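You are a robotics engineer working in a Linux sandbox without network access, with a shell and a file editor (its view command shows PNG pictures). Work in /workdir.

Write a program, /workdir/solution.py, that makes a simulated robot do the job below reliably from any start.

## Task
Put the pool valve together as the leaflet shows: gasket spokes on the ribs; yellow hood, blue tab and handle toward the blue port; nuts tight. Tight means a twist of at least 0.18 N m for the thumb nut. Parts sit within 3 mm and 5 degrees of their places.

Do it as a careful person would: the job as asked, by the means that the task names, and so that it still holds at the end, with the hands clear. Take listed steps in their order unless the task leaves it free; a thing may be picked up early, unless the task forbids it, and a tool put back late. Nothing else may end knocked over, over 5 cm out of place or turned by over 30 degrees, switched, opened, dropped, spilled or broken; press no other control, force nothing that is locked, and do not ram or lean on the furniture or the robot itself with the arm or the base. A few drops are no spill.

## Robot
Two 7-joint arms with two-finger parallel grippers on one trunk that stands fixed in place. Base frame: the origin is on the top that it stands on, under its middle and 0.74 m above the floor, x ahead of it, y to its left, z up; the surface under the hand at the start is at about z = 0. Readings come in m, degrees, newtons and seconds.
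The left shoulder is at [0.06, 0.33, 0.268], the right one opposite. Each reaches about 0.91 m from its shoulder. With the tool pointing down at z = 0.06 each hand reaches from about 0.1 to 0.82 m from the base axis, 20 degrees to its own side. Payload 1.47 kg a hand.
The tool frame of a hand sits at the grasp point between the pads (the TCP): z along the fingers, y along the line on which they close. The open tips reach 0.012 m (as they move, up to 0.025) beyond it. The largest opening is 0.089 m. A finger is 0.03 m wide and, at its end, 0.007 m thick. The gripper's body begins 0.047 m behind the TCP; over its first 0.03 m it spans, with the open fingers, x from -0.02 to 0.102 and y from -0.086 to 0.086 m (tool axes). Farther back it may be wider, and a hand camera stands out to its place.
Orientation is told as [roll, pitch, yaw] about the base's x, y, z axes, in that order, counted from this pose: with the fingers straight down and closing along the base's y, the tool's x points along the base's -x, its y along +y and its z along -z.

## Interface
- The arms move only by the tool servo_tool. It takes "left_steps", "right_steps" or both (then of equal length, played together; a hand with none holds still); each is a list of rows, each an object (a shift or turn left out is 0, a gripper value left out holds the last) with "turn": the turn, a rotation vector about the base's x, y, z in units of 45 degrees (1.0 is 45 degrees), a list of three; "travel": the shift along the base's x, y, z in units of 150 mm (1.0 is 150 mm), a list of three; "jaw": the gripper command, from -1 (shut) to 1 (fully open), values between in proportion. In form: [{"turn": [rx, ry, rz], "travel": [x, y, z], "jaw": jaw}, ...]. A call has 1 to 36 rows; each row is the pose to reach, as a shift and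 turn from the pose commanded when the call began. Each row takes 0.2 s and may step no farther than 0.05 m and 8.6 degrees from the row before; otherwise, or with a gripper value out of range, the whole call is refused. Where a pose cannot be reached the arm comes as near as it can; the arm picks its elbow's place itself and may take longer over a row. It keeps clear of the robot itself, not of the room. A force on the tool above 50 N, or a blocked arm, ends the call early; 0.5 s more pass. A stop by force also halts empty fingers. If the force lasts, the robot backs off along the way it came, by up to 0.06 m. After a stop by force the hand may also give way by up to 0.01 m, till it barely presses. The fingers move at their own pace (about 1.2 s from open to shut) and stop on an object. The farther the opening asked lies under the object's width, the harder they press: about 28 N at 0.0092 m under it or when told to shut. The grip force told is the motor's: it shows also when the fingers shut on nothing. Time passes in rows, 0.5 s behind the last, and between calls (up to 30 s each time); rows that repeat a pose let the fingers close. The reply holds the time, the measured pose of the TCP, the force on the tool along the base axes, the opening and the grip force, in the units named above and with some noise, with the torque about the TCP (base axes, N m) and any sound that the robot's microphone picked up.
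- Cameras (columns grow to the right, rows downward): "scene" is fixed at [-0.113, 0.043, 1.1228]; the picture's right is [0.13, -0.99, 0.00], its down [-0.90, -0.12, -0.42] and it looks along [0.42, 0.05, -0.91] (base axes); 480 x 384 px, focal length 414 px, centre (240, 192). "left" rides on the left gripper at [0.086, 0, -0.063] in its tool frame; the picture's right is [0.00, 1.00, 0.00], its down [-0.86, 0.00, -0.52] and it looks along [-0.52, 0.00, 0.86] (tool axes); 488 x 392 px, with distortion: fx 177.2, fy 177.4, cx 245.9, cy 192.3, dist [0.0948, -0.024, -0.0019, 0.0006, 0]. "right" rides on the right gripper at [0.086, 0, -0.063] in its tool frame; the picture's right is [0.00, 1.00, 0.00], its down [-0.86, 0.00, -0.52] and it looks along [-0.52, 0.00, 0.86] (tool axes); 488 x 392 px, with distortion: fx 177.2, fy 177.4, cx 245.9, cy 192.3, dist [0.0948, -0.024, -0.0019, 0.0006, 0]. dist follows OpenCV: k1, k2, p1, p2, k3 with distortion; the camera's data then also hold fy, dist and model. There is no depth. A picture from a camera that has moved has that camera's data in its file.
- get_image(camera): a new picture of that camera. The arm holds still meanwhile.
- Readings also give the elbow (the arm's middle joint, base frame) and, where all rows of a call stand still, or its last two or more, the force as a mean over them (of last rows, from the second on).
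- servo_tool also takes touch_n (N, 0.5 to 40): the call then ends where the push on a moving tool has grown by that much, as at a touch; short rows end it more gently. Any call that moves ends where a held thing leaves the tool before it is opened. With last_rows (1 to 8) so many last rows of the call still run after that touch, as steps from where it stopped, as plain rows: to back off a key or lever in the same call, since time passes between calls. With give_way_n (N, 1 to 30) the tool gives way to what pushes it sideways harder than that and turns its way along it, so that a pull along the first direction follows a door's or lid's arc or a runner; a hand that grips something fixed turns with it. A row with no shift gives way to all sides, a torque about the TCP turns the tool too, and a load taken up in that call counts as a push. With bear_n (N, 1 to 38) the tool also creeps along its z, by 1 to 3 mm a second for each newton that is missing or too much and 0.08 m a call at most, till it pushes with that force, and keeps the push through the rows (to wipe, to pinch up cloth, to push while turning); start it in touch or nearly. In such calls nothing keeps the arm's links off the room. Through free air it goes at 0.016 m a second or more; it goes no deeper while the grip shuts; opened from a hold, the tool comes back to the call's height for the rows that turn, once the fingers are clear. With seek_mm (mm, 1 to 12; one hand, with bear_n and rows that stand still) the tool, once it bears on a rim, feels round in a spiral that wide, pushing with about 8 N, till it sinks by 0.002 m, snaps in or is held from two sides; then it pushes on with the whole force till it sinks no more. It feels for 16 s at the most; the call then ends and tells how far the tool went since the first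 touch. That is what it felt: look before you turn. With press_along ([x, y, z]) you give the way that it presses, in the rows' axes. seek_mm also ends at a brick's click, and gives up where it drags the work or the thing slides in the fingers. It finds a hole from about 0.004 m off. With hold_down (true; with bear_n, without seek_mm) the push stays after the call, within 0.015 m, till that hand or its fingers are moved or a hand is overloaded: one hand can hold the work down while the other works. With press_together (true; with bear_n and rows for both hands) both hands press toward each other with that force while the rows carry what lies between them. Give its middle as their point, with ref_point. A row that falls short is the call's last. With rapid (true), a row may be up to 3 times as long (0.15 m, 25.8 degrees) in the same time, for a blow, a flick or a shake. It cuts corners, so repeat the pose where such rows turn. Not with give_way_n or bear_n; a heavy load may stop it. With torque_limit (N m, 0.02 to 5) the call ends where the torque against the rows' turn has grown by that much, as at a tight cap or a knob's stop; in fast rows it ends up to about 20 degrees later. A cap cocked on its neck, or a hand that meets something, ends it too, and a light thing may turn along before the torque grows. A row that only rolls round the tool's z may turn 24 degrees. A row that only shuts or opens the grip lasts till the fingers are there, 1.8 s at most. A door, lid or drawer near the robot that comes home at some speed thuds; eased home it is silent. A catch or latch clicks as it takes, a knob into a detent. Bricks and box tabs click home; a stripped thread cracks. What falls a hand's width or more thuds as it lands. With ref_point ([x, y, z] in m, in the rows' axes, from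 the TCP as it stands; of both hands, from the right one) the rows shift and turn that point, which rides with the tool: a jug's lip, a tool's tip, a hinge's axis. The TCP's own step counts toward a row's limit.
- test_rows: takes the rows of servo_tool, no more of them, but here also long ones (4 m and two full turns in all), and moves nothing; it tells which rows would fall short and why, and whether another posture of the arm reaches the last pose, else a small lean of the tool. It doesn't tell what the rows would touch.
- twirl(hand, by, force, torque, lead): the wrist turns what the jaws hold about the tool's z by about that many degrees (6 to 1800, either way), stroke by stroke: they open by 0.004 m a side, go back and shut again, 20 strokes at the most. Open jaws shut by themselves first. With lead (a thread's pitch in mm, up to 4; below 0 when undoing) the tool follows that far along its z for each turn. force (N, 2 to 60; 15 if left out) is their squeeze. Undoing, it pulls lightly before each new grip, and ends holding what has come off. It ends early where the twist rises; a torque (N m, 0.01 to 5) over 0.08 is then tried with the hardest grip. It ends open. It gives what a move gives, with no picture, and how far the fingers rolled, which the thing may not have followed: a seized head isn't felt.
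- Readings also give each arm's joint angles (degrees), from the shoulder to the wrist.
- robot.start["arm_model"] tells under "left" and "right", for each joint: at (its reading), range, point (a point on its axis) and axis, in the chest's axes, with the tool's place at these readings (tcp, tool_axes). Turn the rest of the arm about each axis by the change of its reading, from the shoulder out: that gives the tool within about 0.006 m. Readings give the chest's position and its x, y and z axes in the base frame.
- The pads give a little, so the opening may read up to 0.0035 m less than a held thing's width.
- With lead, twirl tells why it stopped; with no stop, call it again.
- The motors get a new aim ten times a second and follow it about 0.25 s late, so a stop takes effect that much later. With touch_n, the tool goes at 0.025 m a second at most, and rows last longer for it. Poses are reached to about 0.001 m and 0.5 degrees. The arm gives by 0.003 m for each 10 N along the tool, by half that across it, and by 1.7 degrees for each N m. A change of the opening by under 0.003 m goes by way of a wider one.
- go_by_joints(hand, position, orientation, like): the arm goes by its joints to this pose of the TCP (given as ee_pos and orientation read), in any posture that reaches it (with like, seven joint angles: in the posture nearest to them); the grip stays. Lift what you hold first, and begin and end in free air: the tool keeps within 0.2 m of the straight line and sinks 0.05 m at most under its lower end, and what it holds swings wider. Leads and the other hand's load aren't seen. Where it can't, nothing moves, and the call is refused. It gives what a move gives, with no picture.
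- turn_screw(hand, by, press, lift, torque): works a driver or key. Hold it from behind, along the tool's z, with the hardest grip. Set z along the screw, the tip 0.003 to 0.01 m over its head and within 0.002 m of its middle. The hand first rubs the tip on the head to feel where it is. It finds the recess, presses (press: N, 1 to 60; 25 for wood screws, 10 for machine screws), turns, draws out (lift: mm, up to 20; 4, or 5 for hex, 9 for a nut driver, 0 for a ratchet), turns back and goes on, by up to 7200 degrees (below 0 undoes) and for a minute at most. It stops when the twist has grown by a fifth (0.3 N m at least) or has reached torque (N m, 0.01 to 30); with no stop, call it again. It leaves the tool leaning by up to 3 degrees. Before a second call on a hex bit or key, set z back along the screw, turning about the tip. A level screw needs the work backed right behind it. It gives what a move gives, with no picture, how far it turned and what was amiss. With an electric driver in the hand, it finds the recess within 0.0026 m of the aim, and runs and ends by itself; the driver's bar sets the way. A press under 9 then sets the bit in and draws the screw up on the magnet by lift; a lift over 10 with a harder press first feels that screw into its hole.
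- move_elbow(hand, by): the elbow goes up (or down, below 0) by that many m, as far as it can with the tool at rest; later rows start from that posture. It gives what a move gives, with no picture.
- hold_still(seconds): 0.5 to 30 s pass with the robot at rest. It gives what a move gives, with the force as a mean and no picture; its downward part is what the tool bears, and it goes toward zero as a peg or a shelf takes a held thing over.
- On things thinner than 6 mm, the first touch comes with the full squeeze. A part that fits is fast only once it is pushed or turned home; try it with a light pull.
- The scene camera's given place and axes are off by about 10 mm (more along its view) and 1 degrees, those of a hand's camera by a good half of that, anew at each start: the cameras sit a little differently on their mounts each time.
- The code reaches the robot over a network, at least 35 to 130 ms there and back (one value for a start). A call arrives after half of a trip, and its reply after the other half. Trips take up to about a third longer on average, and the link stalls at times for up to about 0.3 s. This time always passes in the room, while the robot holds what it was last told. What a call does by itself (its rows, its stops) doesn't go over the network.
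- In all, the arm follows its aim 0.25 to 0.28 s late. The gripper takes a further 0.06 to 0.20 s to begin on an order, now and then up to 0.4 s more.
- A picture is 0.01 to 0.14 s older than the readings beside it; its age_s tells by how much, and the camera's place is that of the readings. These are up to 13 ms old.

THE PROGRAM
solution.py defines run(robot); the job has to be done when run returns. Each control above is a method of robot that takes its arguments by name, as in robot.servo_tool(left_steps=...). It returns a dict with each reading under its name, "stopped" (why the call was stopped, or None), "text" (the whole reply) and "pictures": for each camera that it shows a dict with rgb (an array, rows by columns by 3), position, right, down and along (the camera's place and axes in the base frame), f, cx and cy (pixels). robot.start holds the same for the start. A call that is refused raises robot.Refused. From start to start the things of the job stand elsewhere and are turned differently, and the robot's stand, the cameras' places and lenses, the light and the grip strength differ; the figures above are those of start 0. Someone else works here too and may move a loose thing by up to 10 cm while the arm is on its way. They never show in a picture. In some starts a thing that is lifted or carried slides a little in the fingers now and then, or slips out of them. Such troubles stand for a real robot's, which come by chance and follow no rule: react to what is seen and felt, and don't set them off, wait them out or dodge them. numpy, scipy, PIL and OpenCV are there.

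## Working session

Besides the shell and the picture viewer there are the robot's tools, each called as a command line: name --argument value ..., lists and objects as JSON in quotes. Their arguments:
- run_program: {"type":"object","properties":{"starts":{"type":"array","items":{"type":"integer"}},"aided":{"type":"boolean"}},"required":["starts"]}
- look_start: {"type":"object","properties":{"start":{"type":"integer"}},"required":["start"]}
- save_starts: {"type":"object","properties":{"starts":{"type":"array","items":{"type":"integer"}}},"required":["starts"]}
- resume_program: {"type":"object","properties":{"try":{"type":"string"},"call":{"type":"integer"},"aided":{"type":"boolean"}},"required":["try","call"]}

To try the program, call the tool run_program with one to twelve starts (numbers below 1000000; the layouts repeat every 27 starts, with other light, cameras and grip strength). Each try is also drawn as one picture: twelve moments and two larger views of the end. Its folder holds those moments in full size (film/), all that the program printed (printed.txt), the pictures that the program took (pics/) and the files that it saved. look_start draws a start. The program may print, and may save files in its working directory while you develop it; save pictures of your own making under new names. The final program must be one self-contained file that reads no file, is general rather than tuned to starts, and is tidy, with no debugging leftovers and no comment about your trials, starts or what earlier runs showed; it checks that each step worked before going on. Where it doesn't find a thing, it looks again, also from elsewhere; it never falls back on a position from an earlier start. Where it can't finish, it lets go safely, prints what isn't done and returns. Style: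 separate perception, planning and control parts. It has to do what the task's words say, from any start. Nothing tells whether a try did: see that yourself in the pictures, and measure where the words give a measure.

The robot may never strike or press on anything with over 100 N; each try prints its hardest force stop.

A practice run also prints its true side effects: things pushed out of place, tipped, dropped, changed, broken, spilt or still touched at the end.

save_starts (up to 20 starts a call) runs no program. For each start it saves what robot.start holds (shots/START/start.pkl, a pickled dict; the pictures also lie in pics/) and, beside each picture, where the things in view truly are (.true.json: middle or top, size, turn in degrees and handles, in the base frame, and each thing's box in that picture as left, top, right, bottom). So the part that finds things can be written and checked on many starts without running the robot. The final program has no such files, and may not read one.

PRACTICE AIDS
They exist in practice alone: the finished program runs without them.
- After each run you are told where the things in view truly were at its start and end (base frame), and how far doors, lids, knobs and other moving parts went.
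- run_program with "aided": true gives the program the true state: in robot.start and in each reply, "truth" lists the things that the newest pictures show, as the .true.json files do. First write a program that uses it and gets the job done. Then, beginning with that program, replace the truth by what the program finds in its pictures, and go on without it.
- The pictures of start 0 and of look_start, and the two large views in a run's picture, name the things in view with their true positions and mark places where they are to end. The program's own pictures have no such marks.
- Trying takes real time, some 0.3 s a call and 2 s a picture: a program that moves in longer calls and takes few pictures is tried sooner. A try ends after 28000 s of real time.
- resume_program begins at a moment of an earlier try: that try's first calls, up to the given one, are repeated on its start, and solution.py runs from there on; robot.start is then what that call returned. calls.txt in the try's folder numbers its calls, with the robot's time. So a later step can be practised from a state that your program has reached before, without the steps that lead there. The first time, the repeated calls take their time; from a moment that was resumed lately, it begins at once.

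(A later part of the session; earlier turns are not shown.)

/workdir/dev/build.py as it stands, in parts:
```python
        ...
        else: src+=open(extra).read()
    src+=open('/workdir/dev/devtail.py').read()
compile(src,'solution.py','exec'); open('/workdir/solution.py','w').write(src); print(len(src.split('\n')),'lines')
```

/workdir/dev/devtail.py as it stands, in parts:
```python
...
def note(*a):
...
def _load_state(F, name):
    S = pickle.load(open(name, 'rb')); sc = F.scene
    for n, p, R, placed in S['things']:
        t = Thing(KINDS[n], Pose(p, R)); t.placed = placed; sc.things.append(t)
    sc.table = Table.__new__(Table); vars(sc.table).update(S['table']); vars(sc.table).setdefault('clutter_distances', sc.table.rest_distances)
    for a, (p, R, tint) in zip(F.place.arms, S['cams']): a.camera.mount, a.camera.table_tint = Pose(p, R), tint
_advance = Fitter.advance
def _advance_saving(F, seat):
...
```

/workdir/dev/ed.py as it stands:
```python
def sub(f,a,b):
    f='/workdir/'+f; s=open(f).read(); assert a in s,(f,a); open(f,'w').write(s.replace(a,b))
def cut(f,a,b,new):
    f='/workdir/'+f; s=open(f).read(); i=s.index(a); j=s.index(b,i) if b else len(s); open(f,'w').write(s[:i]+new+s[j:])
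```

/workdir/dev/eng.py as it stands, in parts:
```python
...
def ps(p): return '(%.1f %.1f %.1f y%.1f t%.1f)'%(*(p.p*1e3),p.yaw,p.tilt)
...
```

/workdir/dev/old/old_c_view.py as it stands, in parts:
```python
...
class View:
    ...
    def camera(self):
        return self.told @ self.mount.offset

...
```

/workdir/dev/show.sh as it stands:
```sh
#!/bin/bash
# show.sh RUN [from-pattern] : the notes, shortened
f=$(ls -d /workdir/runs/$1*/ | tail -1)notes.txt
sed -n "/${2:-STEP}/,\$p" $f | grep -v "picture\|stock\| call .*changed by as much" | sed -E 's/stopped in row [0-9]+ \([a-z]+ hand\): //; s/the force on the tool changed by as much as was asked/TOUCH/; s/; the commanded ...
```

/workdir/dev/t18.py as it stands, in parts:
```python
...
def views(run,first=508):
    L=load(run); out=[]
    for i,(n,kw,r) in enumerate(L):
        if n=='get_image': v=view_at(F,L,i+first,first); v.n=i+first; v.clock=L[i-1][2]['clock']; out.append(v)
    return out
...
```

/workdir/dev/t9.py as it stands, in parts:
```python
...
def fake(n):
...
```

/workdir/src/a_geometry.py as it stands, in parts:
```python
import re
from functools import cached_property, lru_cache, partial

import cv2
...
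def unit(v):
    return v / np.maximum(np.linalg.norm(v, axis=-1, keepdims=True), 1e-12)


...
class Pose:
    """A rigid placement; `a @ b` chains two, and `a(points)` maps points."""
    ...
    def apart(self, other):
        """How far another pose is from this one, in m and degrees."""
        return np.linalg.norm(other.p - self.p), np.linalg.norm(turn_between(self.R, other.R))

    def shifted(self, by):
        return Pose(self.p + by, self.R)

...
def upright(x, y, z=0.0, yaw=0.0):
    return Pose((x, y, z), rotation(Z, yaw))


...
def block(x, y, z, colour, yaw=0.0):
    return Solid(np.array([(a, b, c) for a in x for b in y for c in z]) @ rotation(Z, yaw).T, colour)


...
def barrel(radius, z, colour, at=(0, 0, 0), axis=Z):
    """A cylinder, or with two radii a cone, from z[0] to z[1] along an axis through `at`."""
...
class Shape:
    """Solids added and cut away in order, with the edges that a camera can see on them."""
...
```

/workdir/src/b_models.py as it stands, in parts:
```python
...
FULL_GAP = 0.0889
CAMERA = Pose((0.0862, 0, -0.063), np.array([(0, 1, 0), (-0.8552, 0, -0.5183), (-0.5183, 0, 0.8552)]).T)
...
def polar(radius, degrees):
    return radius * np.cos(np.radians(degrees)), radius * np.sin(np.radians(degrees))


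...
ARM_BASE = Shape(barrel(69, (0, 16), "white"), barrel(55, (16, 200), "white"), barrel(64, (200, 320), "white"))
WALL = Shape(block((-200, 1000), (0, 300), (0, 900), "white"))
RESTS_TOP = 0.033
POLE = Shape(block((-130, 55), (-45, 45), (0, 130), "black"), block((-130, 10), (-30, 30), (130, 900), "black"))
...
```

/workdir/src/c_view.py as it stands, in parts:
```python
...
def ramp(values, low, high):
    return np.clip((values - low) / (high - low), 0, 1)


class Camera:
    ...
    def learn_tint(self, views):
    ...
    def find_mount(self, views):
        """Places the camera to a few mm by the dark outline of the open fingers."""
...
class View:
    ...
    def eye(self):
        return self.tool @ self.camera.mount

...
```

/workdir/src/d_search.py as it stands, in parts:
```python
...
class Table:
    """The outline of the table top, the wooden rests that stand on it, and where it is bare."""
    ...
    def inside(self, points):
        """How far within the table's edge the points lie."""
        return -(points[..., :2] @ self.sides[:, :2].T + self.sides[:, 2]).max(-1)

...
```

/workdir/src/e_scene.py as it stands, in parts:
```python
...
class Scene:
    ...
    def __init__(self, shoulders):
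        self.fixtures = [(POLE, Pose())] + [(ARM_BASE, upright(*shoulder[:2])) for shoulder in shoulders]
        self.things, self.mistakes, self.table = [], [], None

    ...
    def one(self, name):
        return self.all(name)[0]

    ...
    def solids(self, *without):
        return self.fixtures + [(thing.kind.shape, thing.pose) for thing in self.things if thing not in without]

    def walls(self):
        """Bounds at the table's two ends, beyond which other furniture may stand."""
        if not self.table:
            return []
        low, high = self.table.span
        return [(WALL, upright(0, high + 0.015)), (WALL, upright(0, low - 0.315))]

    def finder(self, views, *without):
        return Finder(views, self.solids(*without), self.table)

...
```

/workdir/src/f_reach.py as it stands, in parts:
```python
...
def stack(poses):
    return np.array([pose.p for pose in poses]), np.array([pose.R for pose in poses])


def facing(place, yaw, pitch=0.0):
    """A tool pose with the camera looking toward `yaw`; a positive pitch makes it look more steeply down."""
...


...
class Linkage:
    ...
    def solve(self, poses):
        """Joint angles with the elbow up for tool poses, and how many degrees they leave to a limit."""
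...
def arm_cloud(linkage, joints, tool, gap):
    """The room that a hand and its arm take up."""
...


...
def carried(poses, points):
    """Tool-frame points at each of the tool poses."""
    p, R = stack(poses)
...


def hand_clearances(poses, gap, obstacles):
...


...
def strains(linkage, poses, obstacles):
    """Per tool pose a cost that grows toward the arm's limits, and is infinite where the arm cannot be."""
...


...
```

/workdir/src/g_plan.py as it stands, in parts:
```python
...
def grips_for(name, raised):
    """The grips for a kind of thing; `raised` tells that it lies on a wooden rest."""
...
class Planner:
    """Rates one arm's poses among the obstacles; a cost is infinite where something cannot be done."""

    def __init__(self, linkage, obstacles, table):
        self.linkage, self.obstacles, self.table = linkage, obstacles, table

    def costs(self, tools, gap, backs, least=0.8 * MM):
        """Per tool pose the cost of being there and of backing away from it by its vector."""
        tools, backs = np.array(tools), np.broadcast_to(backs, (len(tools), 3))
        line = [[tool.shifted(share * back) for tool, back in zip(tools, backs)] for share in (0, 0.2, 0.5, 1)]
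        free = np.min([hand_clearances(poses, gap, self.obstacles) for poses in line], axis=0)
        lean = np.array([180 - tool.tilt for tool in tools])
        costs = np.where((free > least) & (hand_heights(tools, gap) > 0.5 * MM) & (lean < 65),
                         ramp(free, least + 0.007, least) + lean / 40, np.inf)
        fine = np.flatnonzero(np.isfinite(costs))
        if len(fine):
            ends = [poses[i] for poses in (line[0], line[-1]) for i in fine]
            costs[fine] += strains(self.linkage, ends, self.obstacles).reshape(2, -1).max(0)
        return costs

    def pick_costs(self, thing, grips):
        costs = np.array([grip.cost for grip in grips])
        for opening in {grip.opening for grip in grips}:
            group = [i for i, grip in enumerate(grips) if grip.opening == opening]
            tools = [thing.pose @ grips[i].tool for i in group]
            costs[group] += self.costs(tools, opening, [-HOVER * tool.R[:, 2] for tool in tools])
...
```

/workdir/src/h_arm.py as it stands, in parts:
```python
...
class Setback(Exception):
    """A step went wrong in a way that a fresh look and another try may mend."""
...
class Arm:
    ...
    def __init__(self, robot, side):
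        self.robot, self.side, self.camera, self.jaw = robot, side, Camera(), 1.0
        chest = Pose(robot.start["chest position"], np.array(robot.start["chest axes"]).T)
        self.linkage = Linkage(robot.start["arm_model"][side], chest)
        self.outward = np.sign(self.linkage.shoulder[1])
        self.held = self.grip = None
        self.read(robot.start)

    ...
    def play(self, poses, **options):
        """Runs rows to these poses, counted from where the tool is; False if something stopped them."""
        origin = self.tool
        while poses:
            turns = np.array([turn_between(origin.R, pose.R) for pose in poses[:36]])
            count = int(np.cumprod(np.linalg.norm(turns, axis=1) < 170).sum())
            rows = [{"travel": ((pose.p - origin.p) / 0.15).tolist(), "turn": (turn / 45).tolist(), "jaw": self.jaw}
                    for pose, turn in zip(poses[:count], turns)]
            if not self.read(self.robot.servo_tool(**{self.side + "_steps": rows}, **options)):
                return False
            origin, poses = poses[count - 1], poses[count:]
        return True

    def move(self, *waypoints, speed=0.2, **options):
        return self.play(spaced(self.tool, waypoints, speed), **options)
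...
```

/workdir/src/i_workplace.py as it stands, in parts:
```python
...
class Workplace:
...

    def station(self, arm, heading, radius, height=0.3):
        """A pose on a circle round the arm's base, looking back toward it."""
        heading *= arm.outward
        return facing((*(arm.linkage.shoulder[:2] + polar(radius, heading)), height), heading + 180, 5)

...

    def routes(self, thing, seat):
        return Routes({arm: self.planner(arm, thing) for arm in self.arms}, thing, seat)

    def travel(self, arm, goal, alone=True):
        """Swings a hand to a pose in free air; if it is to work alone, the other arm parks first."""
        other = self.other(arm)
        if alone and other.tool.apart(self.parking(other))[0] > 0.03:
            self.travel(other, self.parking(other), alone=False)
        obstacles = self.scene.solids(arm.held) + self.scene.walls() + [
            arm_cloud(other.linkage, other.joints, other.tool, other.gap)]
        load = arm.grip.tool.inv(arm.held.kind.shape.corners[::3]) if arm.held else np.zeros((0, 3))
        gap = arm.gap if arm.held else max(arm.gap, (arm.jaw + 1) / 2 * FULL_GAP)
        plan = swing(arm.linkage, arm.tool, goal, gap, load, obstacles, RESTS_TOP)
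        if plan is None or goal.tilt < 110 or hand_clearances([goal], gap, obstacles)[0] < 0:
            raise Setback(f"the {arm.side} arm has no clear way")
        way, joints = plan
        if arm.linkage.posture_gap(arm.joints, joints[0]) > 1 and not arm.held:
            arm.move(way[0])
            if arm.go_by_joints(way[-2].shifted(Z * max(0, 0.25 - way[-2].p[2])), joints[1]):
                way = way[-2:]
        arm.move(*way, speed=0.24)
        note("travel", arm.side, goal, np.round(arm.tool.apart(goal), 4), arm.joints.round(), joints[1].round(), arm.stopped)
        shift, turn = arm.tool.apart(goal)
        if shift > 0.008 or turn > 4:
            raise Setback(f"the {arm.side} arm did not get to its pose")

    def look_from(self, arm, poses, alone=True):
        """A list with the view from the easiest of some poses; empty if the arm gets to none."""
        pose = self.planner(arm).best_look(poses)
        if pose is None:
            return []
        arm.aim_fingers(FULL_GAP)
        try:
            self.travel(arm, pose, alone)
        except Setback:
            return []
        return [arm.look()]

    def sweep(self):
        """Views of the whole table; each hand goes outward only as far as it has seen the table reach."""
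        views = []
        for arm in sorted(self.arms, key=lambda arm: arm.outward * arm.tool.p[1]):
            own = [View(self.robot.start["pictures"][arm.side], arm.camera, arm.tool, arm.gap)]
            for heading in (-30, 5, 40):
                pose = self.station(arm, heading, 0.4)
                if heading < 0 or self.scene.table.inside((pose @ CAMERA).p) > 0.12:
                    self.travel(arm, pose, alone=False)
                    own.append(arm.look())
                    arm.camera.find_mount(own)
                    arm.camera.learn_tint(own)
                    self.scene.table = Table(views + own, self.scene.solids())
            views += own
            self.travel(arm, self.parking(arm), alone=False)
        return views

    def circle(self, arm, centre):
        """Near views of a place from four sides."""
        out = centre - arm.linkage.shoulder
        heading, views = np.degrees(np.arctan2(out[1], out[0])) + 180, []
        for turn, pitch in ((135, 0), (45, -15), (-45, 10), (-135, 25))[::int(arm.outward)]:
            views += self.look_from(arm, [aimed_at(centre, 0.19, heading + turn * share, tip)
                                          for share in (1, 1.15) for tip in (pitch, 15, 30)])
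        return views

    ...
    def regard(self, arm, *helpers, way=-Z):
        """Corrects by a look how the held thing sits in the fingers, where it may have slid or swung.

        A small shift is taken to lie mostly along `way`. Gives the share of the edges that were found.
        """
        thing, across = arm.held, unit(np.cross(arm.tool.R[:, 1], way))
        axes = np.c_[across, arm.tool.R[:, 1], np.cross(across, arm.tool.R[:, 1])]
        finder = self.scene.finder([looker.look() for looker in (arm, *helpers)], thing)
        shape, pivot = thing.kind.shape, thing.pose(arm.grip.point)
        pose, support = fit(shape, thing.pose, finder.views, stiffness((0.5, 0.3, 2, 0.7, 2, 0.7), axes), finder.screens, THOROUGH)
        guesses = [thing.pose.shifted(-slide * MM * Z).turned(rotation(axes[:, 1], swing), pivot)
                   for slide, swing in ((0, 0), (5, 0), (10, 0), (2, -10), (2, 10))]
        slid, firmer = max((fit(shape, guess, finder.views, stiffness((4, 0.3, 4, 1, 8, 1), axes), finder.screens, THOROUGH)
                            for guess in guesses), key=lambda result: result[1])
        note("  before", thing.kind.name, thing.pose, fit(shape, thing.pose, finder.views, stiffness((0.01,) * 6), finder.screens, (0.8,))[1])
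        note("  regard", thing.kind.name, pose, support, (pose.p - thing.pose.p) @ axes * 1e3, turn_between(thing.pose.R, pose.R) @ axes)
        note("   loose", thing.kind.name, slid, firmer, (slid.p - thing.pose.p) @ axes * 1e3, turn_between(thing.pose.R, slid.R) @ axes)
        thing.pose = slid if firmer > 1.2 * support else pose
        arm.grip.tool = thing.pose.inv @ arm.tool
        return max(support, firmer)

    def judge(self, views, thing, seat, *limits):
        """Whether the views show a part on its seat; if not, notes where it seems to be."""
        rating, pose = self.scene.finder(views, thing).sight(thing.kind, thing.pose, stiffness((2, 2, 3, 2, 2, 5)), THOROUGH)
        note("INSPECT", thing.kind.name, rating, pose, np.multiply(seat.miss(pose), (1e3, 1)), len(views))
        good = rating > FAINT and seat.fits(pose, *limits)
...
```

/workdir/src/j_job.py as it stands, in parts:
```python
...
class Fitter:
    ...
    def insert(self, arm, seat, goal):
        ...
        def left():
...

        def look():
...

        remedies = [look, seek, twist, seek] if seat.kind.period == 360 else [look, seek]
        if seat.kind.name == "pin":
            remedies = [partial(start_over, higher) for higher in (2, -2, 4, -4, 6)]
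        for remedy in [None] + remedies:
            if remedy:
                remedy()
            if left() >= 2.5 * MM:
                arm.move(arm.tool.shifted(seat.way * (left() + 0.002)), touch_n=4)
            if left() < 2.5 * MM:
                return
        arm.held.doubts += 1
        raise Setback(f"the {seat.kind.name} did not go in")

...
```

View /workdir/runs/020_start4/film.png

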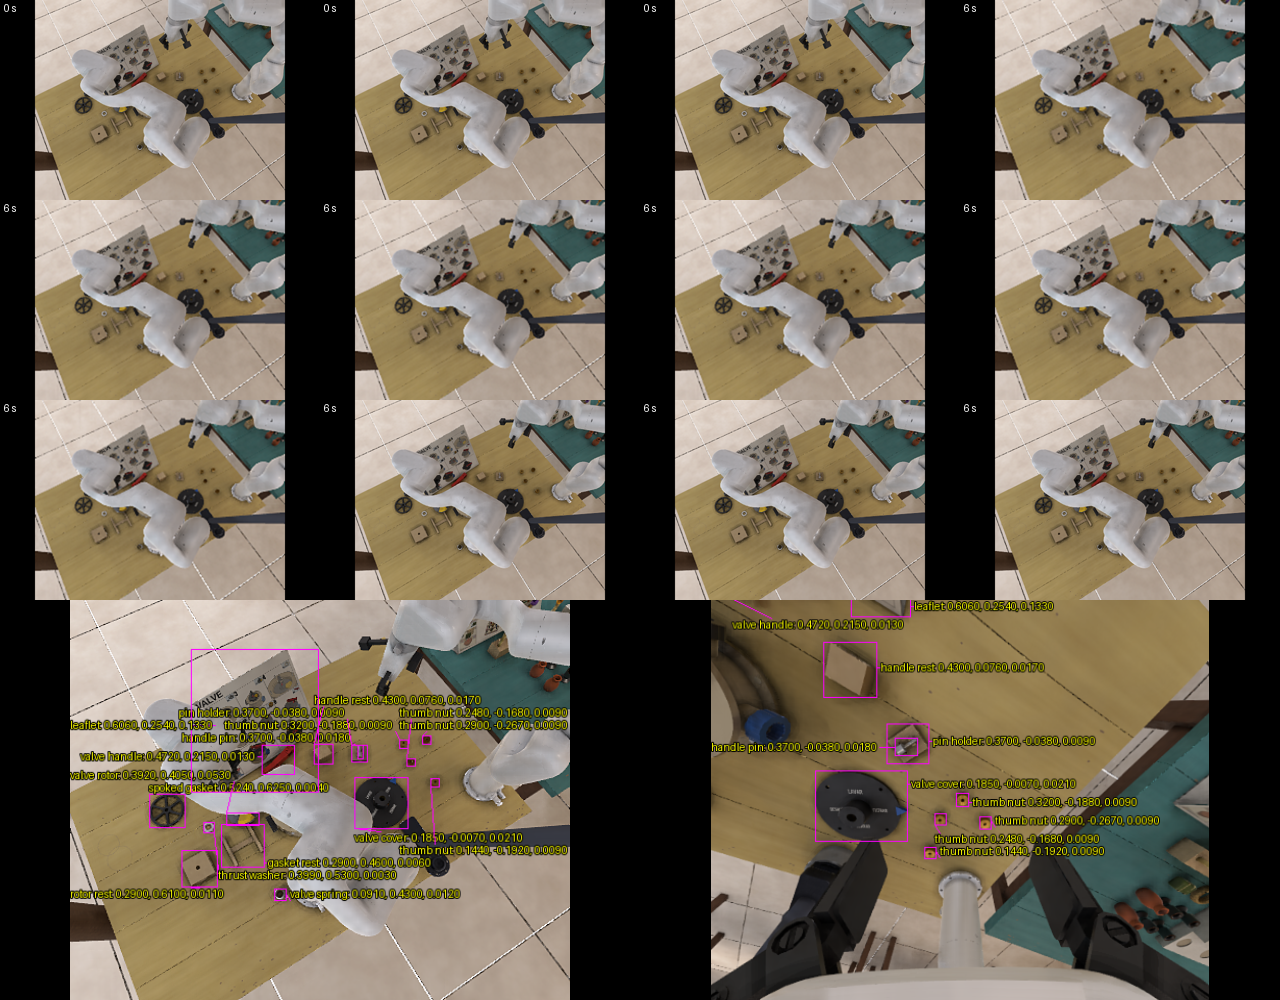

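```bash
cd /workdir; for r in 019_start1 019_start3 019_start6 020_start15; do echo == $r; W=200 dev/show.sh $r "STEP 10" "travel\|loose\|track\|find" | head -48; done
```

```text
== 019_start1
 542.5 STEP 10 pin after call 344 
 542.5 choose pin (459.9 -372.8 18.5 y107.5 t89.7) to_seat 7.144 right (437.1 -380.0 40.6 y17.5 t161.7) | err [0.3 0.6 0.5] true y-69 t90
 559.2 settled [-0.0004 -0.0006 -0. ] [0.0772 -0.2002 -0.1887] 
 560.3 at grip [-1.07 0.81 0.86] 
 561.5 clasp pin 0.015 0.016 [0.34 -0.1 0.13] 
 568.0 regard pin (290.3 -0.0 164.2 y89.5 t85.8) 0.4679 [-0.6221 -0.1842 0.3695] [-0.74 4.44 0.04] | err [1.1 1.1 -0.2] true y-91 t89
 572.3 settled [0.0003 -0.0001 0.0001] [-0.0861 -0.0039 0.1831] 
 572.3 insert [-37.64 -0.19 0.1 ] [-0.0861 -0.0039 0.1831] [0.4 0.3 -0.2] 
 572.3 insert [-37.64 -0.19 0.1 ] [-0.0861 -0.0039 0.1831] [0.4 0.3 -0.2] 
 574.5 insert [2.22 -0.6 -0.05] [0.0025 0.104 0.3052] [-1.8 0.7 -0.1] 
 579.5 INSPECT pin 0.7709 (327.7 -0.9 135.9 y91.4 t89.1) [3.62 1.69] 1 | err [0.5 -0.7 -2. ] true y-89 t87
 584.0 INSPECT pin 0.8281 (327.7 -1.0 136.3 y91.6 t88.2) [3.24 2.71] 2 | err [0.5 -0.7 -1.5] true y-89 t87
 585.9 END real 813.5 cpu 41.93 
== 019_start3
 460.6 STEP 10 pin after call 311 
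 460.6 choose pin (537.9 -469.5 18.0 y110.2 t88.9) to_seat 7.389 right (515.2 -477.9 39.7 y20.2 t160.9) | err [2.3 1.2 0.2] true y-70 t90
 477.6 settled [0.0007 -0.0006 0.0002] [0.3731 -0.2049 0.0158] 
 478.7 at grip [0.1375 0.8242 0.9399] 
 479.9 clasp pin 0.015 0.016 [-0.44 -0.26 2.58] 
 486.7 regard pin (290.7 -102.4 162.1 y88.6 t88.2) 0.5224 [-0.7758 0.1244 0.7676] [-1.4 1.22 0.03] | err [0.5 -0.5 -0.6] true y-92 t89
 490.6 settled [0.0002 0.0001 0.0005] [0.0324 0.1824 0.1045] 
 490.6 insert [-37.8 0.07 0.38] [0.0324 0.1824 0.1045] [-0.1 0.7 -0.9] 
 490.6 insert [-37.8 0.07 0.38] [0.0324 0.1824 0.1045] [-0.1 0.7 -0.9] 
 493.1 insert [2.76 0.37 1.24] [0.0144 0.2807 0.1045] [0.6 0.6 -0.4] TOUCH 
 497.9 INSPECT pin 0.8959 (327.4 -100.3 135.8 y87.1 t89.0) [3.64 2.66] 1 | err [0.2 -0.6 -2.1] true y-94 t87
 502.7 INSPECT pin 0.9061 (327.5 -99.9 136.6 y87.0 t87.7) [2.85 2.92] 2 | err [0.3 -0.1 -1.1] true y-94 t87
 504.6 END real 685.4 cpu 31.56 
== 019_start6
 642.1 STEP 10 pin after call 406 
 642.1 choose pin (415.4 -184.5 18.5 y79.5 t87.9) to_seat 7.873 left (391.3 -180.0 39.8 y-10.5 t159.9) | err [3.1 2. 0.8] true y-109 t90
 657.0 settled [0.0001 0.0002 -0.0007] [-0.0646 0.1212 0.1501] 
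 658.1 at grip [-0.1432 0.1782 0.8301] 
 659.5 clasp pin 0.0152 0.016 [-0.04 0.2 0.41] 
 665.4 regard pin (290.2 102.2 164.3 y90.1 t88.5) 0.5108 [-1.16 -0.17 0.46] [-0.02 1.93 0. ] | err [1. 1.1 -0.5] true y-90 t92
 669.6 settled [-0.0007 -0.0006 0.0003] [-0.0977 -0.096 0.179 ] 
 669.6 insert [-38.67 -0.78 0.37] [-0.0977 -0.096 0.179 ] [-0.5 -0.5 -0.3] 
 669.6 insert [-38.67 -0.78 0.37] [-0.0977 -0.096 0.179 ] [-0.5 -0.5 -0.3] 
 671.8 insert [2.4 -0.24 2.75] [-0.0325 -0.5022 0.2065] [-1. 0.9 -2.5] 
 676.8 INSPECT pin 0.8477 (325.3 100.7 134.7 y92.3 t89.0) [5.33 1.99] 1 | err [0.1 1. -3.1] true y-88 t87
 681.0 INSPECT pin 0.7645 (326.1 100.2 137.1 y92.9 t85.1) [2.89 5.06] 2 | err [0.8 0.4 -0.3] true y-88 t87
 681.0 SETBACK the pin does not sit right 
 693.4 INSPECT handle 0.9194 (340.5 101.3 124.9 y-88.7 t0.6) [2.55 1.18] 2 | err [-0.5 0.9 -1.8] true y-89 t0
 693.4 choose pin (326.1 100.2 137.1 y91.6 t85.1) to_seat 2.331 right (308.4 99.7 156.2 y1.6 t175.1) | err [0.8 0.4 -0.3] true y-88 t87
 717.9 settled [0.0001 -0.0004 0.0016] [0.3023 -0.1696 0.0106] 
 719.1 at grip [-0.7018 0.0137 -0.8886] 
 720.5 clasp pin 0.0155 0.016 [0.08 -0.16 0. ] 
 726.3 regard pin (288.3 98.9 163.8 y90.5 t89.8) 0.5631 [-0.9958 -0.1518 -0.6641] [0.1862 -0.1852 -0.0005] | err [-0.9 -0.1 -1.1] true y-90 t92
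 730.5 settled [-0.0009 -0.001 -0.0004] [-0.0929 -0.1382 -0.255 ] 
 730.5 insert [-38.86 -1.3 -0.36] [-0.0929 -0.1382 -0.255 ] [-0.3 -0.8 -0.2] 
 730.5 insert [-38.86 -1.3 -0.36] [-0.0929 -0.1382 -0.255 ] [-0.3 -0.8 -0.2] 
 732.8 insert [1.56 -0.15 -0.62] [-0.0927 0.0616 -0.0549] [-3.6 0. 0.5] 
 737.8 INSPECT pin 0.6187 (324.4 100.4 136.8 y91.3 t84.8) [4.27 5.34] 1 | err [0.2 0.6 -0.5] true y-88 t87
 742.0 INSPECT pin 0.8702 (325.0 100.4 137.2 y91.5 t86.8) [3.56 3.41] 2 | err [0.8 0.6 -0.3] true y-88 t87
 744.0 END real 990.6 cpu 43.64 
== 020_start15
 561.9 STEP 10 pin after call 319 
 561.9 choose pin (388.1 -293.8 18.5 y65.7 t89.3) to_seat 7.357 left (366.2 -283.9 40.4 y-24.3 t161.3) | err [1.2 0. 0.6] true y-109 t90
 575.3 settled [-0.0005 -0.0003 0.0005] [-0.022 -0.0847 0.294 ] 
 576.4 at grip [0.3421 -0.0568 0.2741] 
 577.8 clasp pin 0.0153 0.016 [0.12 0.2 0.97] 
 583.9 before pin (290.2 100.9 164.1 y90.4 t89.8) 0.1957 | err [-1. 0.9 0.1] true y-92 t90
 583.9 regard pin (291.5 101.3 162.6 y88.6 t91.4) 0.5188 [-1.53 -0. 1.28] [-1.73 -1.17 -0.03] | err [0.3 1.2 -1.6] true y-92 t90
 585.6 settled [0. -0.0005 0. ] [-0.0383 0.1865 -0.2106] 
 585.6 insert [-38.05 -0.74 -0.05] [-0.0383 0.1865 -0.2106] [0.4 0.3 0.3] 
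 585.6 insert [-38.05 -0.74 -0.05] [-0.0383 0.1865 -0.2106] [0.4 0.3 0.3] 
 586.9 SETBACK the pin slipped out of the fingers 
 610.8 INSPECT handle 0.9371 (339.0 99.7 124.7 y-87.8 t0.9) [2.53 2.24] 2 | err [-0.2 0.4 -2.1] true y-88 t0
 610.8 choose pin (274.2 67.2 99.2 y54.3 t98.8) to_seat 2.411 right (263.9 74.5 122.0 y-35.7 t171.2) | err [-2.6 -1.3 -3. ] true y-122 t90
 630.1 settled [-0.0003 0.0002 0.0003] [-0.0558 0.2565 0.1428] 
 631.2 at grip [0.4306 -0.5603 -0.3524] 
 632.4 clasp pin 0.0161 0.016 [1.15 1.02 0.02] 
 637.3 before pin (289.0 99.8 164.8 y89.9 t89.9) 0.2318 | err [-0.2 -0.2 3.8] true y-105 t110
 637.3 regard pin (289.3 100.2 164.4 y91.0 t90.6) 0.3758 [-0.3636 -0.3474 0.3461] [1.15 -0.72 0.01] | err [0.1 0.3 3.3] true y-105 t110
 639.0 settled [0.0005 0.0002 -0.0003] [-0.1165 -0.1412 0.1425] 
 639.0 insert [-37.48 0.05 -0.23] [-0.1165 -0.1412 0.1425] [-0.5 -0.4 -0.4] 
 639.0 insert [-37.48 0.05 -0.23] [-0.1165 -0.1412 0.1425] [-0.5 -0.4 -0.4] 
 641.6 insert [1.06 -0.15 -1.01] [-0.1141 0.0588 0.1427] [-0.3 -0.5 -2.3] TOUCH 
 649.4 pushed [0.2122 0.405 -0.9456] [0.2 -0.1 0. ] 0 TOUCH 
 654.4 INSPECT pin 0.7828 (327.1 100.8 135.0 y89.9 t89.3) [2.82 0.45] 1 | err [-1.1 -0.2 -2.9] true y-85 t87
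 656.5 END real 1054 cpu 43.28 
```

```bash
cd /workdir; cat dev/ed.py; python3 - <<'EOF'
import sys; sys.path.append('dev')
from ed import *
sub('src/a_geometry.py','import re\nfrom functools','import re\nfrom contextlib import suppress\nfrom functools')
sub('src/b_models.py','''WALL = Shape(block((-200, 1000), (0, 300), (0, 900), "white"))
''','''OWN_COLUMN = Shape(barrel(80, (60, 320), "white"))
OTHER_COLUMN = Shape(barrel(100, (120, 560), "white"))
WALL = Shape(block((-1000, 1000), (15, 300), (0, 380), "white"), block((-1000, 1000), (100, 300), (380, 900), "white"))
''')
cut('src/e_scene.py','    def walls(self):','    def finder(self','''    def fence_in(self):
        """Sets bounds at the table's two ends, beyond which other furniture may stand."""
        low, high = self.table.span
        self.walls = [(WALL, upright(0, high)), (WALL, upright(0, low, yaw=180))]

''')
sub('src/e_scene.py','self.things, self.mistakes, self.table = [], [], None','self.things, self.mistakes, self.walls, self.table = [], [], [], None')
sub('src/g_plan.py','''    """Rates one arm's poses among the obstacles; a cost is infinite where something cannot be done."""

    def __init__(self, linkage, obstacles, table):
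        self.linkage, self.obstacles, self.table = linkage, obstacles, table
''','''    """Rates one arm's poses among the obstacles; a cost is infinite where something cannot be done.

    `shortfalls` lists the poses that the arm has failed to reach.
    """

    def __init__(self, linkage, obstacles, table, shortfalls):
        self.linkage, self.obstacles, self.table, self.shortfalls = linkage, obstacles, table, shortfalls

    def risks(self, tools):
        """Per tool pose a cost for being near the other arm's base, or like a pose that was not reached."""
        p, R = stack(tools)
        from_base = carried(tools, np.array([-0.15 * Z, CAMERA.p]))[..., :2] - self.linkage.shoulder[:2] * (1, -1)
        cost = 2 * ramp(np.linalg.norm(from_base, axis=2) + (0, 0.04), 0.24, 0.16).max(1)
        for pose in self.shortfalls:
            cost += 3 * ramp(np.linalg.norm(p - pose.p, axis=1), 0.1, 0.03) * ramp((R * pose.R).sum((1, 2)), 1.5, 2.9)
        return cost
''')
sub('src/g_plan.py','''            costs[fine] += strains(self.linkage, ends, self.obstacles).reshape(2, -1).max(0)''','''            costs[fine] += (strains(self.linkage, ends, self.obstacles) + self.risks(ends)).reshape(2, -1).max(0)''')
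sub('src/h_arm.py','''        self.held = self.grip = None
''','''        self.held, self.grip, self.shortfalls = None, None, []
''')
sub('src/h_arm.py','''            origin, poses = poses[count - 1], poses[count:]
''','''            origin, poses = poses[count - 1], poses[count:]
            if poses and self.tool.apart(origin)[0] > 0.01:
                return False
''')
cut('src/i_workplace.py','    def station(self','    def routes(self','''    def station(self, arm, heading):
        """A pose high on a circle round the arm's base, looking back toward it; the upper arm stands nearly upright."""
        heading *= arm.outward
        return facing((*(arm.linkage.shoulder[:2] + polar(0.4, heading)), 0.3), heading + 180, 5)

    def over_table(self, pose):
        return self.scene.table.inside((pose @ CAMERA).p) > 0.12

    def parking(self, arm):
        poses = [self.station(arm, heading) for heading in (55, 40, 22, 5, -12)]
        return next(filter(self.over_table, poses), poses[-1])

    def obstacles(self, arm, *without):
        """What an arm has to keep clear of, apart from the other arm's moving links."""
        own, other = (upright(*each.linkage.shoulder[:2]) for each in (arm, self.other(arm)))
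        return self.scene.solids(*without) + self.scene.walls + [(OWN_COLUMN, own), (OTHER_COLUMN, other)]

    def planner(self, arm, *without):
        """A planner for one arm, with the other one parked."""
        other = self.other(arm)
        parked = self.parking(other)
        cloud = arm_cloud(other.linkage, other.linkage.solve([parked])[0][0], parked, FULL_GAP)
        return Planner(arm.linkage, self.obstacles(arm, *without) + [cloud], self.scene.table, arm.shortfalls)

''')
sub('src/i_workplace.py','''        obstacles = self.scene.solids(arm.held) + self.scene.walls() + [
            arm_cloud(other.linkage, other.joints, other.tool, other.gap)]
''','''        obstacles = self.obstacles(arm, arm.held) + [arm_cloud(other.linkage, other.joints, other.tool, other.gap)]
''')
sub('src/i_workplace.py','''            raise Setback(f"the {arm.side} arm has no clear way")''','''            arm.shortfalls.append(goal)
            raise Setback(f"the {arm.side} arm has no clear way")''')
sub('src/i_workplace.py','''            raise Setback(f"the {arm.side} arm did not get''','''            arm.shortfalls.append(goal)
            raise Setback(f"the {arm.side} arm did not get''')
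sub('src/i_workplace.py','''        try:
            self.travel(arm, pose, alone)
        except Setback:
            return []
        return [arm.look()]
''','''        try:
            self.travel(arm, pose)
        except Setback:
            return []
        return [arm.look()]
''')
sub('src/i_workplace.py','def look_from(self, arm, poses, alone=True):','def look_from(self, arm, poses):')
cut('src/i_workplace.py','            for heading in (-30, 5, 40):','    def circle(self','''            for heading in (-30, 5, 40):
                if heading < 0 or self.over_table(self.station(arm, heading)):
                    with suppress(Setback):
                        self.travel(arm, self.station(arm, heading), alone=False)
                    own.append(arm.look())
                    arm.camera.find_mount(own)
                    arm.camera.learn_tint(own)
                    self.scene.table = Table(views + own, self.scene.solids())
            views += own
            with suppress(Setback):
                self.park(arm)
        self.scene.fence_in()
        return views

''')
sub('src/i_workplace.py','''        if alone and other.tool.apart(self.parking(other))[0] > 0.03:
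            self.travel(other, self.parking(other), alone=False)
''','''        if alone:
            self.park(other)
''')
sub('src/i_workplace.py','''    def look_from(self''','''    def park(self, arm):
        if arm.tool.apart(self.parking(arm))[0] > 0.03:
            self.travel(arm, self.parking(arm), alone=False)

    def look_from(self''')
sub('src/i_workplace.py','''        thing.pose = slid if firmer > 1.2 * support else pose
''','''        pose = slid if firmer > 1.2 * support else pose
        if shape.small and not helpers:
            sight = unit(pose(shape.middle) - finder.views[0].eye.p)
            weighted = (sight @ axes * (16, 16, 1)) @ axes.T
            pose = pose.shifted(sight * (weighted @ (pivot - pose(arm.grip.point))) / (weighted @ sight))
        note("   final", thing.kind.name, pose)
        thing.pose = pose
''')
sub('src/i_workplace.py','''        A small shift is taken to lie mostly along `way`. Gives the share of the edges that were found.
''','''        One view tells a small thing's distance poorly, so its shift is taken to lie mostly along `way`.
        Gives the share of the edges that were found.
''')
sub('src/j_job.py','''(left() + 0.002)), touch_n=4)''','''(left() + 0.002)), speed=left() / 4, touch_n=3)''')
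sub('dev/devtail.py',"    for a, (p, R, tint) in zip(F.place.arms, S['cams']): a.camera.mount, a.camera.table_tint = Pose(p, R), tint\n_adv","    sc.fence_in()\n    for a, (p, R, tint) in zip(F.place.arms, S['cams']): a.camera.mount, a.camera.table_tint = Pose(p, R), tint\n_adv")
sub('dev/eng.py',"vars(sc.table).update(S['table'])\n","vars(sc.table).update(S['table']); sc.fence_in()\n")
sub('dev/t9.py',"    return F\n","    sc.fence_in(); return F\n")
EOF
grep -n "walls\|station(" src/*.py; cd dev; for g in "0 1 2 3 4 5 6" "7 8 9 10 11 12 13" "14 15 16 17 18 19 20" "21 22 23 24 25 26"; do OPENBLAS_NUM_THREADS=1 python3 t9.py $g > /tmp/t9_${g:0:2}.txt 2>&1 & done; wait; cat /tmp/t9_*.txt | sort -n; nproc
```

```text
def sub(f,a,b):
    f='/workdir/'+f; s=open(f).read(); assert a in s,(f,a); open(f,'w').write(s.replace(a,b))
def cut(f,a,b,new):
    f='/workdir/'+f; s=open(f).read(); i=s.index(a); j=s.index(b,i) if b else len(s); open(f,'w').write(s[:i]+new+s[j:])
src/e_scene.py:37:        self.things, self.mistakes, self.walls, self.table = [], [], [], None
src/e_scene.py:71:        self.walls = [(WALL, upright(0, high)), (WALL, upright(0, low, yaw=180))]
src/i_workplace.py:22:    def station(self, arm, heading):
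src/i_workplace.py:31:        poses = [self.station(arm, heading) for heading in (55, 40, 22, 5, -12)]
src/i_workplace.py:37:        return self.scene.solids(*without) + self.scene.walls + [(OWN_COLUMN, own), (OTHER_COLUMN, other)]
src/i_workplace.py:95:                if heading < 0 or self.over_table(self.station(arm, heading)):
src/i_workplace.py:97:                        self.travel(arm, self.station(arm, heading), alone=False)
14 gas:l0/1.4 rot:l16/0.5 was:r0/0.7 spr:l0/0.6 cov:r0/0.2 nut:r0/0.0 nut:l15/0.9 nut:l0/0.4 nut:r28/0.7 han:lH0/3.4(5s) pin:r18/2.1
15 gas:l0/1.2 rot:l12/0.9 was:r0/0.7 spr:l0/0.4 cov:l0/0.3 nut:l0/0.0 nut:r0/0.0 nut:r28/0.7 nut:r0/0.0 han:rH0/3.5(4s) pin:r18/1.4
16 gas:l0/1.2 rot:l16/0.3 was:r0/0.7 spr:l0/0.4 cov:l0/0.4 nut:r15/0.4 nut:r15/0.4 nut:r0/0.0 nut:r15/0.4 han:r0/0.2 pin:r18/1.4
17 gas:l0/1.4 rot:l16/0.6 was:l0/1.3 spr:r0/0.0 cov:l0/0.6 nut:r0/0.0 nut:r15/0.4 nut:r0/0.1 nut:r28/0.7 han:NONE pin:r18/2.1
18 gas:r0/1.0+rider rot:l2/0.5 was:r0/0.7 spr:r0/0.0 cov:l15/0.4 nut:r0/0.0 nut:l0/0.6 nut:l0/0.2 nut:r0/0.0 han:l0/0.4 pin:r18/1.4
19 gas:r0/1.0 rot:l1/0.7 was:r0/0.7 spr:l0/0.7 cov:l0/0.7 nut:r0/0.0 nut:l0/0.9 nut:l0/0.5 nut:r0/0.0 han:lH0/3.4(4s) pin:r18/1.5
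20 gas:l0/1.4 rot:r16/0.0 was:NONE spr:l0/0.6 cov:r0/0.1 nut:l0/0.2 nut:l0/0.8 nut:r0/0.1 nut:? han:rH0/3.7(4s) pin:r18/2.1
21 gas:r0/1.0 rot:l16/0.7 was:r0/0.7 spr:l0/0.7 cov:r0/0.1 nut:r0/0.0 nut:l0/0.9 nut:r0/0.0 nut:r15/0.4 han:rH0/3.8(5s) pin:r18/1.5
22 gas:r0/1.0 rot:l21/0.4 was:r0/0.7 spr:l0/0.4 cov:l0/0.4 nut:l0/0.0 nut:r15/0.4 nut:r0/0.0 nut:l0/0.3 han:lH0/3.2(2s) pin:r18/1.4
23 gas:l0/1.0 rot:r16/0.0 was:? spr:l0/0.0 cov:l0/0.1 nut:r0/0.0 nut:r0/0.0 nut:r0/0.0 nut:r0/0.3 han:rH15/4.3(2s) pin:r18/1.5
24 gas:r0/1.0 rot:l16/0.3 was:l0/1.0 spr:l0/0.4 cov:l0/0.4 nut:l0/0.0 nut:l15/0.6 nut:r0/0.0 nut:r0/0.0 han:r0/0.2 pin:r18/1.4
25 gas:l0/1.0 rot:l16/0.0 was:l0/0.7 spr:r0/0.0 cov:l0/0.0 nut:r28/0.7 nut:r28/0.7 nut:r0/0.0 nut:r0/0.3 han:r0/0.2 pin:r18/1.5
26 gas:r0/1.0 rot:l16/0.3 was:l0/1.0 spr:l0/0.4 cov:l0/0.4 nut:r0/0.0 nut:l0/0.6 nut:r0/0.0 nut:l15/0.4 han:lH0/3.4(3s) pin:r18/1.4
2bash: /tmp/t9_${g:0:2}.txt: ambiguous redirect
bash: /tmp/t9_${g:0:2}.txt: ambiguous redirect
```

```bash
cd /workdir/dev; (OPENBLAS_NUM_THREADS=1 python3 t9.py 0 1 2 3 4 5 6 > /tmp/t9a.txt 2>&1 &  OPENBLAS_NUM_THREADS=1 python3 t9.py 7 8 9 10 11 12 13 > /tmp/t9b.txt 2>&1; wait); cat /tmp/t9a.txt /tmp/t9b.txt; cat > t34.py <<'EOF'
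from t9 import *
n=int(sys.argv[1]); name=sys.argv[2]
F=fake(n); sc=F.scene; th=sc.one(name); print(ps(th.pose),th.middle,[ (t.kind.name,(t.middle*1e3).round()) for t in sc.things if np.linalg.norm(t.middle-th.middle)<0.2])
G=grips_for(name,False)
for a in F.arms:
    pl=F.place.planner(a,th); print(a.side,pl.pick_costs(th,G).round(1))
    T=[th.pose@g.tool for g in G]; print(np.array([hand_clearances([t],g.opening,pl.obstacles)[0] for t,g in zip(T,G)]).round(3)*1e3); print(a.linkage.solve(T)[1].round())
EOF
OPENBLAS_NUM_THREADS=1 python3 t34.py 20 washer;  OPENBLAS_NUM_THREADS=1 python3 t34.py 17 handle; grep "stock" ../runs/020_start17/notes.txt | cut -c1-150
```

```text
0 gas:r0/1.0 rot:l9/0.4 was:r0/0.7 spr:l0/0.4 cov:l0/0.3 nut:r0/0.0 nut:l0/0.6 nut:r0/0.0 nut:r0/0.0 han:lH0/3.4(4s) pin:r18/1.4
1 gas:l0/1.0 rot:r8/0.4 was:l0/0.7 spr:l0/0.0 cov:l0/0.0 nut:l0/0.0 nut:r0/0.0 nut:r0/0.0 nut:r0/0.3 han:lH0/3.5(4s) pin:r18/1.5
2 gas:r0/1.0 rot:l16/0.1 was:l0/0.8 spr:r0/0.2 cov:l0/0.1 nut:l15/0.4 nut:r0/0.0 nut:r15/0.4 nut:r15/0.4 han:r0/0.2 pin:r18/1.5
3 gas:l0/1.0 rot:r16/0.4 was:l0/0.7 spr:l0/0.0 cov:l0/0.0 nut:r0/0.2 nut:r0/0.3 nut:r0/0.0 nut:r0/0.6 han:l0/0.2 pin:r18/1.9
4 gas:l0/1.8 rot:l2/0.8 was:l0/1.6(2s) spr:l28/0.9 cov:r0/0.0 nut:l0/0.5 nut:l15/1.1(3s) nut:l28/0.7 nut:l0/0.9 han:lH0/3.2(4s) pin:l18/2.7
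5 gas:l0/1.9 rot:l18/0.9 was:l0/1.6 spr:l0/1.0 cov:r0/0.5 nut:l28/0.7 nut:r28/1.1 nut:r0/0.0 nut:r15/0.4 han:rH0/4.2 pin:r18/2.8
6 gas:r0/1.0 rot:l16/0.3 was:l0/1.0 spr:l0/0.4 cov:l0/0.4 nut:r0/0.0 nut:l0/0.6 nut:l0/0.2 nut:r15/0.4 han:lH28/3.3 pin:r18/1.4
7 gas:l0/1.0 rot:l16/0.0 was:r15/1.0 spr:l0/0.0 cov:l0/0.2 nut:r0/0.2 nut:r0/0.3 nut:r15/0.4 nut:r0/0.6 han:rH0/3.6(3s) pin:r18/1.9
8 gas:r0/1.0 rot:l16/0.3 was:r28/0.7 spr:r0/0.0 cov:l0/0.3 nut:l15/0.4 nut:r0/0.0 nut:l15/0.4 nut:r0/0.0 han:lH0/3.2(4s) pin:r18/1.4
9 gas:l0/1.4 rot:l18/0.5 was:r0/0.7 spr:r0/0.0 cov:l0/0.5 nut:l15/0.4 nut:r0/0.0 nut:r0/0.0 nut:r15/0.4 han:r0/0.2 pin:r18/1.4
10 gas:l0/1.0 rot:l17/0.0 was:l0/0.7 spr:r0/0.4 cov:l0/0.3 nut:r0/0.3 nut:r0/0.2 nut:r15/0.4 nut:r0/0.6 han:rH0/3.6 pin:r18/1.8
11 gas:l0/1.0 rot:l16/0.0 was:l0/0.7 spr:l0/0.1 cov:r28/0.9 nut:r0/0.6 nut:r28/1.0 nut:r0/0.5 nut:r15/1.1(3s) han:l7/1.0 pin:r18/2.7
12 gas:r0/1.0 rot:l16/0.4 was:r28/0.7 spr:r15/0.4 cov:l0/0.4 nut:l15/0.4 nut:l0/0.6 nut:l0/0.2 nut:r15/0.4 han:lH0/3.2(3s) pin:r18/1.4
13 gas:l15/1.9 rot:l16/0.5 was:r0/0.7 spr:l0/0.6 cov:l0/0.6 nut:r0/0.0 nut:l0/0.8 nut:l0/0.4 nut:r0/0.0 han:lH0/3.5(5s) pin:r18/2.1
(238.0 253.0 -0.0 y0.0 t0.0) [0.24 0.25 0.  ] [('body', array([349., 200.,  53.])), ('rotor', array([227., 399.,  52.])), ('washer', array([238., 253.,   3.]))]
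left [inf inf inf inf inf inf inf inf inf inf inf inf inf inf inf inf inf inf inf inf inf inf inf inf inf inf inf inf inf inf inf inf inf inf inf inf inf inf inf inf inf inf inf inf inf inf inf inf inf
 inf inf inf inf inf inf inf inf inf inf inf inf inf inf inf inf inf inf inf inf inf inf inf inf inf inf inf inf inf inf inf inf inf inf inf inf inf inf inf inf inf inf inf inf inf inf inf inf inf
 inf inf inf inf inf inf inf inf inf inf inf inf inf inf inf inf inf inf inf inf inf inf]
[ -6.   4. -19.  -8. -27. -15. -19.  -6. -27.  -8. -12.  -1. -19.   5. -27. -15. -19.  -1. -27.   1. -12.  -7. -19.   1. -24. -12. -19.  -7. -24.   1. -12. -12. -16.  -7. -20. -12. -16. -12. -20.
  -7. -12. -12. -12. -16. -16. -12. -12. -12. -16. -16. -12. -12. -12. -16. -12. -12. -12. -12. -12. -16. -12. -12. -10. -16.   1. -12. -10. -12.   1. -16. -15. -16.  -1. -16.   4. -12.  -1. -12.
  -1. -16. -15. -24.   3. -23.   7.  -8.   3. -12.   0. -16.  -5. -16.   5. -20. -10.  -3.   5. -16. -10. -20.  -3. -19.   6. -24. -19.  -3.  -4. -19. -19. -24.  -3. -19.   0. -27. -19.  -6.  -3.
 -19. -19. -27.]
[-1. -1.  8. -1.  3. -1.  9. -1. 20. -1. -1. -1.  8. -1.  9. -1.  8. -1. 18. -1. -1. -1.  6. -1. 14. -1.  6. -1. 16. -1. -1. -1.  4. -1. 12. -1.  4. -1. 12. -1. -1. -1.  1.  4.  8. -1.  1. -1.  8.
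  4. -1.  1. -1.  8.  3. -1. -1.  1.  3.  8. -1.  4. -1. 13. -1. -1. -1.  4. -1. 13. -1.  6. -1. 16. -1. -1. -1.  6. -1. 13. -1.  8. -1. 19. -1. -1. -1.  8. -1.  8. -1.  9. -1. 20. -1. -1. -1.  7.
 -1.  3. -1. 10. -1. 21. -1. -1. -1. -1. -1. -3. -1. 10. -1. 21. -1. -1. -1. -0. -1. -2.]
right [inf inf inf inf inf inf inf inf inf inf inf inf inf inf inf inf inf inf inf inf inf inf inf inf inf inf inf inf inf inf inf inf inf inf inf inf inf inf inf inf inf inf inf inf inf inf inf inf inf
 inf inf inf inf inf inf inf inf inf inf inf inf inf inf inf inf inf inf inf inf inf inf inf inf inf inf inf inf inf inf inf inf inf inf inf inf inf inf inf inf inf inf inf inf inf inf inf inf inf
 inf inf inf inf inf inf inf inf inf inf inf inf inf inf inf inf inf inf inf inf inf inf]
[ -6.   4. -19. -28. -27. -15. -19.  -6. -27. -28. -12.  -1. -19. -11. -27. -15. -19.  -1. -27. -11. -12.  -7. -19.   1. -24. -12. -19.  -7. -24.   1. -12. -12. -16.  -7. -20. -12. -16. -12. -20.
  -7. -12. -12. -12. -16. -16. -12. -12. -12. -16. -16. -12. -12. -12. -16. -12. -12. -12. -12. -12. -16. -12. -12. -10. -16.   1. -12. -10. -12.   1. -16. -15. -16.  -1. -16.   4. -12.  -1. -12.
  -1. -16. -15. -24.   3. -23. -13.  -8.   3. -12. -13. -16.  -5. -16.   5. -20. -30.  -3.   5. -16. -30. -20.  -3. -19.   1. -24. -39.  -3.   1. -19. -39. -24.  -3. -19.   0. -27. -39.  -6.   1.
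 -19. -39. -27.]
[68. 78. 55. 78. 47. 77. 73. 78. 67. 67. 53. 71. 43. 76. 38. 77. 70. 80. 61. 76. 38. 55. 30. 71. 29. 77. 68. 77. 53. 71. 23. 36. 18. 64. 18. 77. 66. 74. 34. 66.  8. 15.  6. 25. -1. 77. 65. 72. -1.
 61. -3. -2. -3. -0. -1. 77. 65. 72. -1. 60. 12. 20.  9. 36. -1. 77. 65. 73. -1. 62. 27. 41. 21. 67. 21. 77. 67. 75. 41. 67. 42. 59. 34. 72. 31. 77. 69. 77. 56. 72. 57. 75. 46. 78. 41. 77. 71. 80.
 63. 74. 72. 78. 58. 77. 50. 77. 74. 78. 68. 65. 77. 76. 71. 72. 59. 77. 76. 67. 74. 56.]
(565.3 3.0 13.0 y93.0 t90.0) [0.56 0.05 0.01] [('spring', array([490., 190.,  12.])), ('handle', array([559.,  49.,  13.])), ('pin', array([ 556., -150.,   18.])), ('nut', array([484., 105.,   9.])), ('nut', array([567., -69.,   9.]))]
left [inf inf inf inf inf inf inf inf inf inf inf inf inf inf inf inf inf inf inf inf inf inf inf inf inf inf inf inf inf inf inf inf inf inf inf inf inf inf inf inf inf inf inf inf inf inf inf inf inf
 inf inf inf inf inf inf inf inf inf inf inf]
[-61. -40. -65. -25. -63. -61. -65. -40. -63. -34. -65. -61. -65. -47. -62. -65. -65. -61. -62. -47. -11. -10. -10. -10. -10. -11. -10. -10. -10. -10. -10.  -9.  -9.  -9.  -9. -10.  -9.  -9.  -9.
  -9. -11. -10. -11. -10. -10. -11. -11. -10. -10. -10. -11. -10. -10.  -9.  -9. -11. -10. -10.  -9.  -9.]
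[-1. -1. -1. -1. -1. -1. -1. -1. -1. -1. -1. -1. -1. -1. -1. -1. -1. -1. -1. -1. 52. 73. 41. 71. 37. 80. 73. 75. 64. 71. -1. -1. -1. -1. -1. -1. -1. -1. -1. -1. 58. 69. 44. 67. 38. 76. 79. 69. 72.
 67. -1. -1. -1. -1. -1. -1. -1. -1. -1. -1.]
right [inf inf inf inf inf inf inf inf inf inf inf inf inf inf inf inf inf inf inf inf inf inf inf inf inf inf inf inf inf inf inf inf inf inf inf inf inf inf inf inf inf inf inf inf inf inf inf inf inf
 inf inf inf inf inf inf inf inf inf inf inf]
[-61. -40. -65. -25. -63. -61. -65. -40. -63. -34. -65. -61. -65. -47. -62. -65. -65. -61. -62. -47. -11. -10. -10. -10. -10. -11. -10. -10. -10. -10. -10.  -9.  -9.  -9.  -9. -10.  -9.  -9.  -9.
  -9. -11. -10. -11. -10. -10. -11. -11. -10. -10. -10. -11. -10. -10.  -9.  -9. -11. -10. -10.  -9.  -9.]
[-1. -1. -1. -1. -1. -1. -1. -1. -1. -1. -1. -1. -1. -1. -1. -1. -1. -1. -1. -1. 73. 65. 78. 47. 79. 53. 70. 43. 79. 40. -1. -1. -1. -1. -1. -1. -1. -1. -1. -1. 64. 43. 71. -1. 74. 48. 63. 42. 74.
 -1. -1. -1. -1. -1. -1. -1. -1. -1. -1. -1.]
  24.8 stock leaflet 0.61 (694.2 195.0 -1.9 y-85.8 t0.9) 
  24.8 stock body 0.69 (341.2 199.6 0.9 y-89.6 t0.9) 
  69.2 stock cover 0.85 (285.8 -50.9 -0.4 y73.8 t0.3) | err [ 0.2 -0.1 -1.2] true y74 t0
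  69.2 stock rotor 0.65 (268.4 581.3 17.6 y-142.5 t14.5) | err [-1.4 -0.6  1.4] true y-146 t16
  69.2 stock gasket 0.73 (487.8 345.5 1.0 y-0.1 t0.3) | err [-1.2 -0.5  1. ] true y0 t0
  69.2 stock handle 0.85 (565.4 4.4 14.4 y93.4 t87.6) | err [-0.2  1.4  1.1] true y93 t90
  69.2 stock nut 0.69 (217.3 188.7 -0.1 y0.0 t1.1) | err [ 0.4 -0.4 -0.6] true y-170 t0
  69.2 stock nut 0.68 (158.2 -252.3 0.4 y0.0 t0.5) | err [ 0.2 -0.3 -0.1] true y103 t0
  69.2 stock nut 0.68 (567.8 -67.9 0.1 y-0.0 t0.9) | err [ 0.7  1.  -0.4] true y167 t0
  69.2 stock nut 0.61 (482.9 106.3 0.2 y0.0 t0.9) | err [-1.   1.3 -0.3] true y68 t0
  69.2 stock spring 0.77 (490.5 190.4 -0.9 y-0.0 t1.5) | err [ 0.2  0.4 -0.9] true y-68 t0
  69.2 stock washer 0.7 (472.0 513.3 0.1 y-0.0 t0.3) | err [-1.   0.3  0.1] true y67 t0
  69.2 stock pin 0.6 (549.4 -152.8 19.3 y113.7 t88.8) | err [0.5 0.4 1.4] true y-69 t90
```

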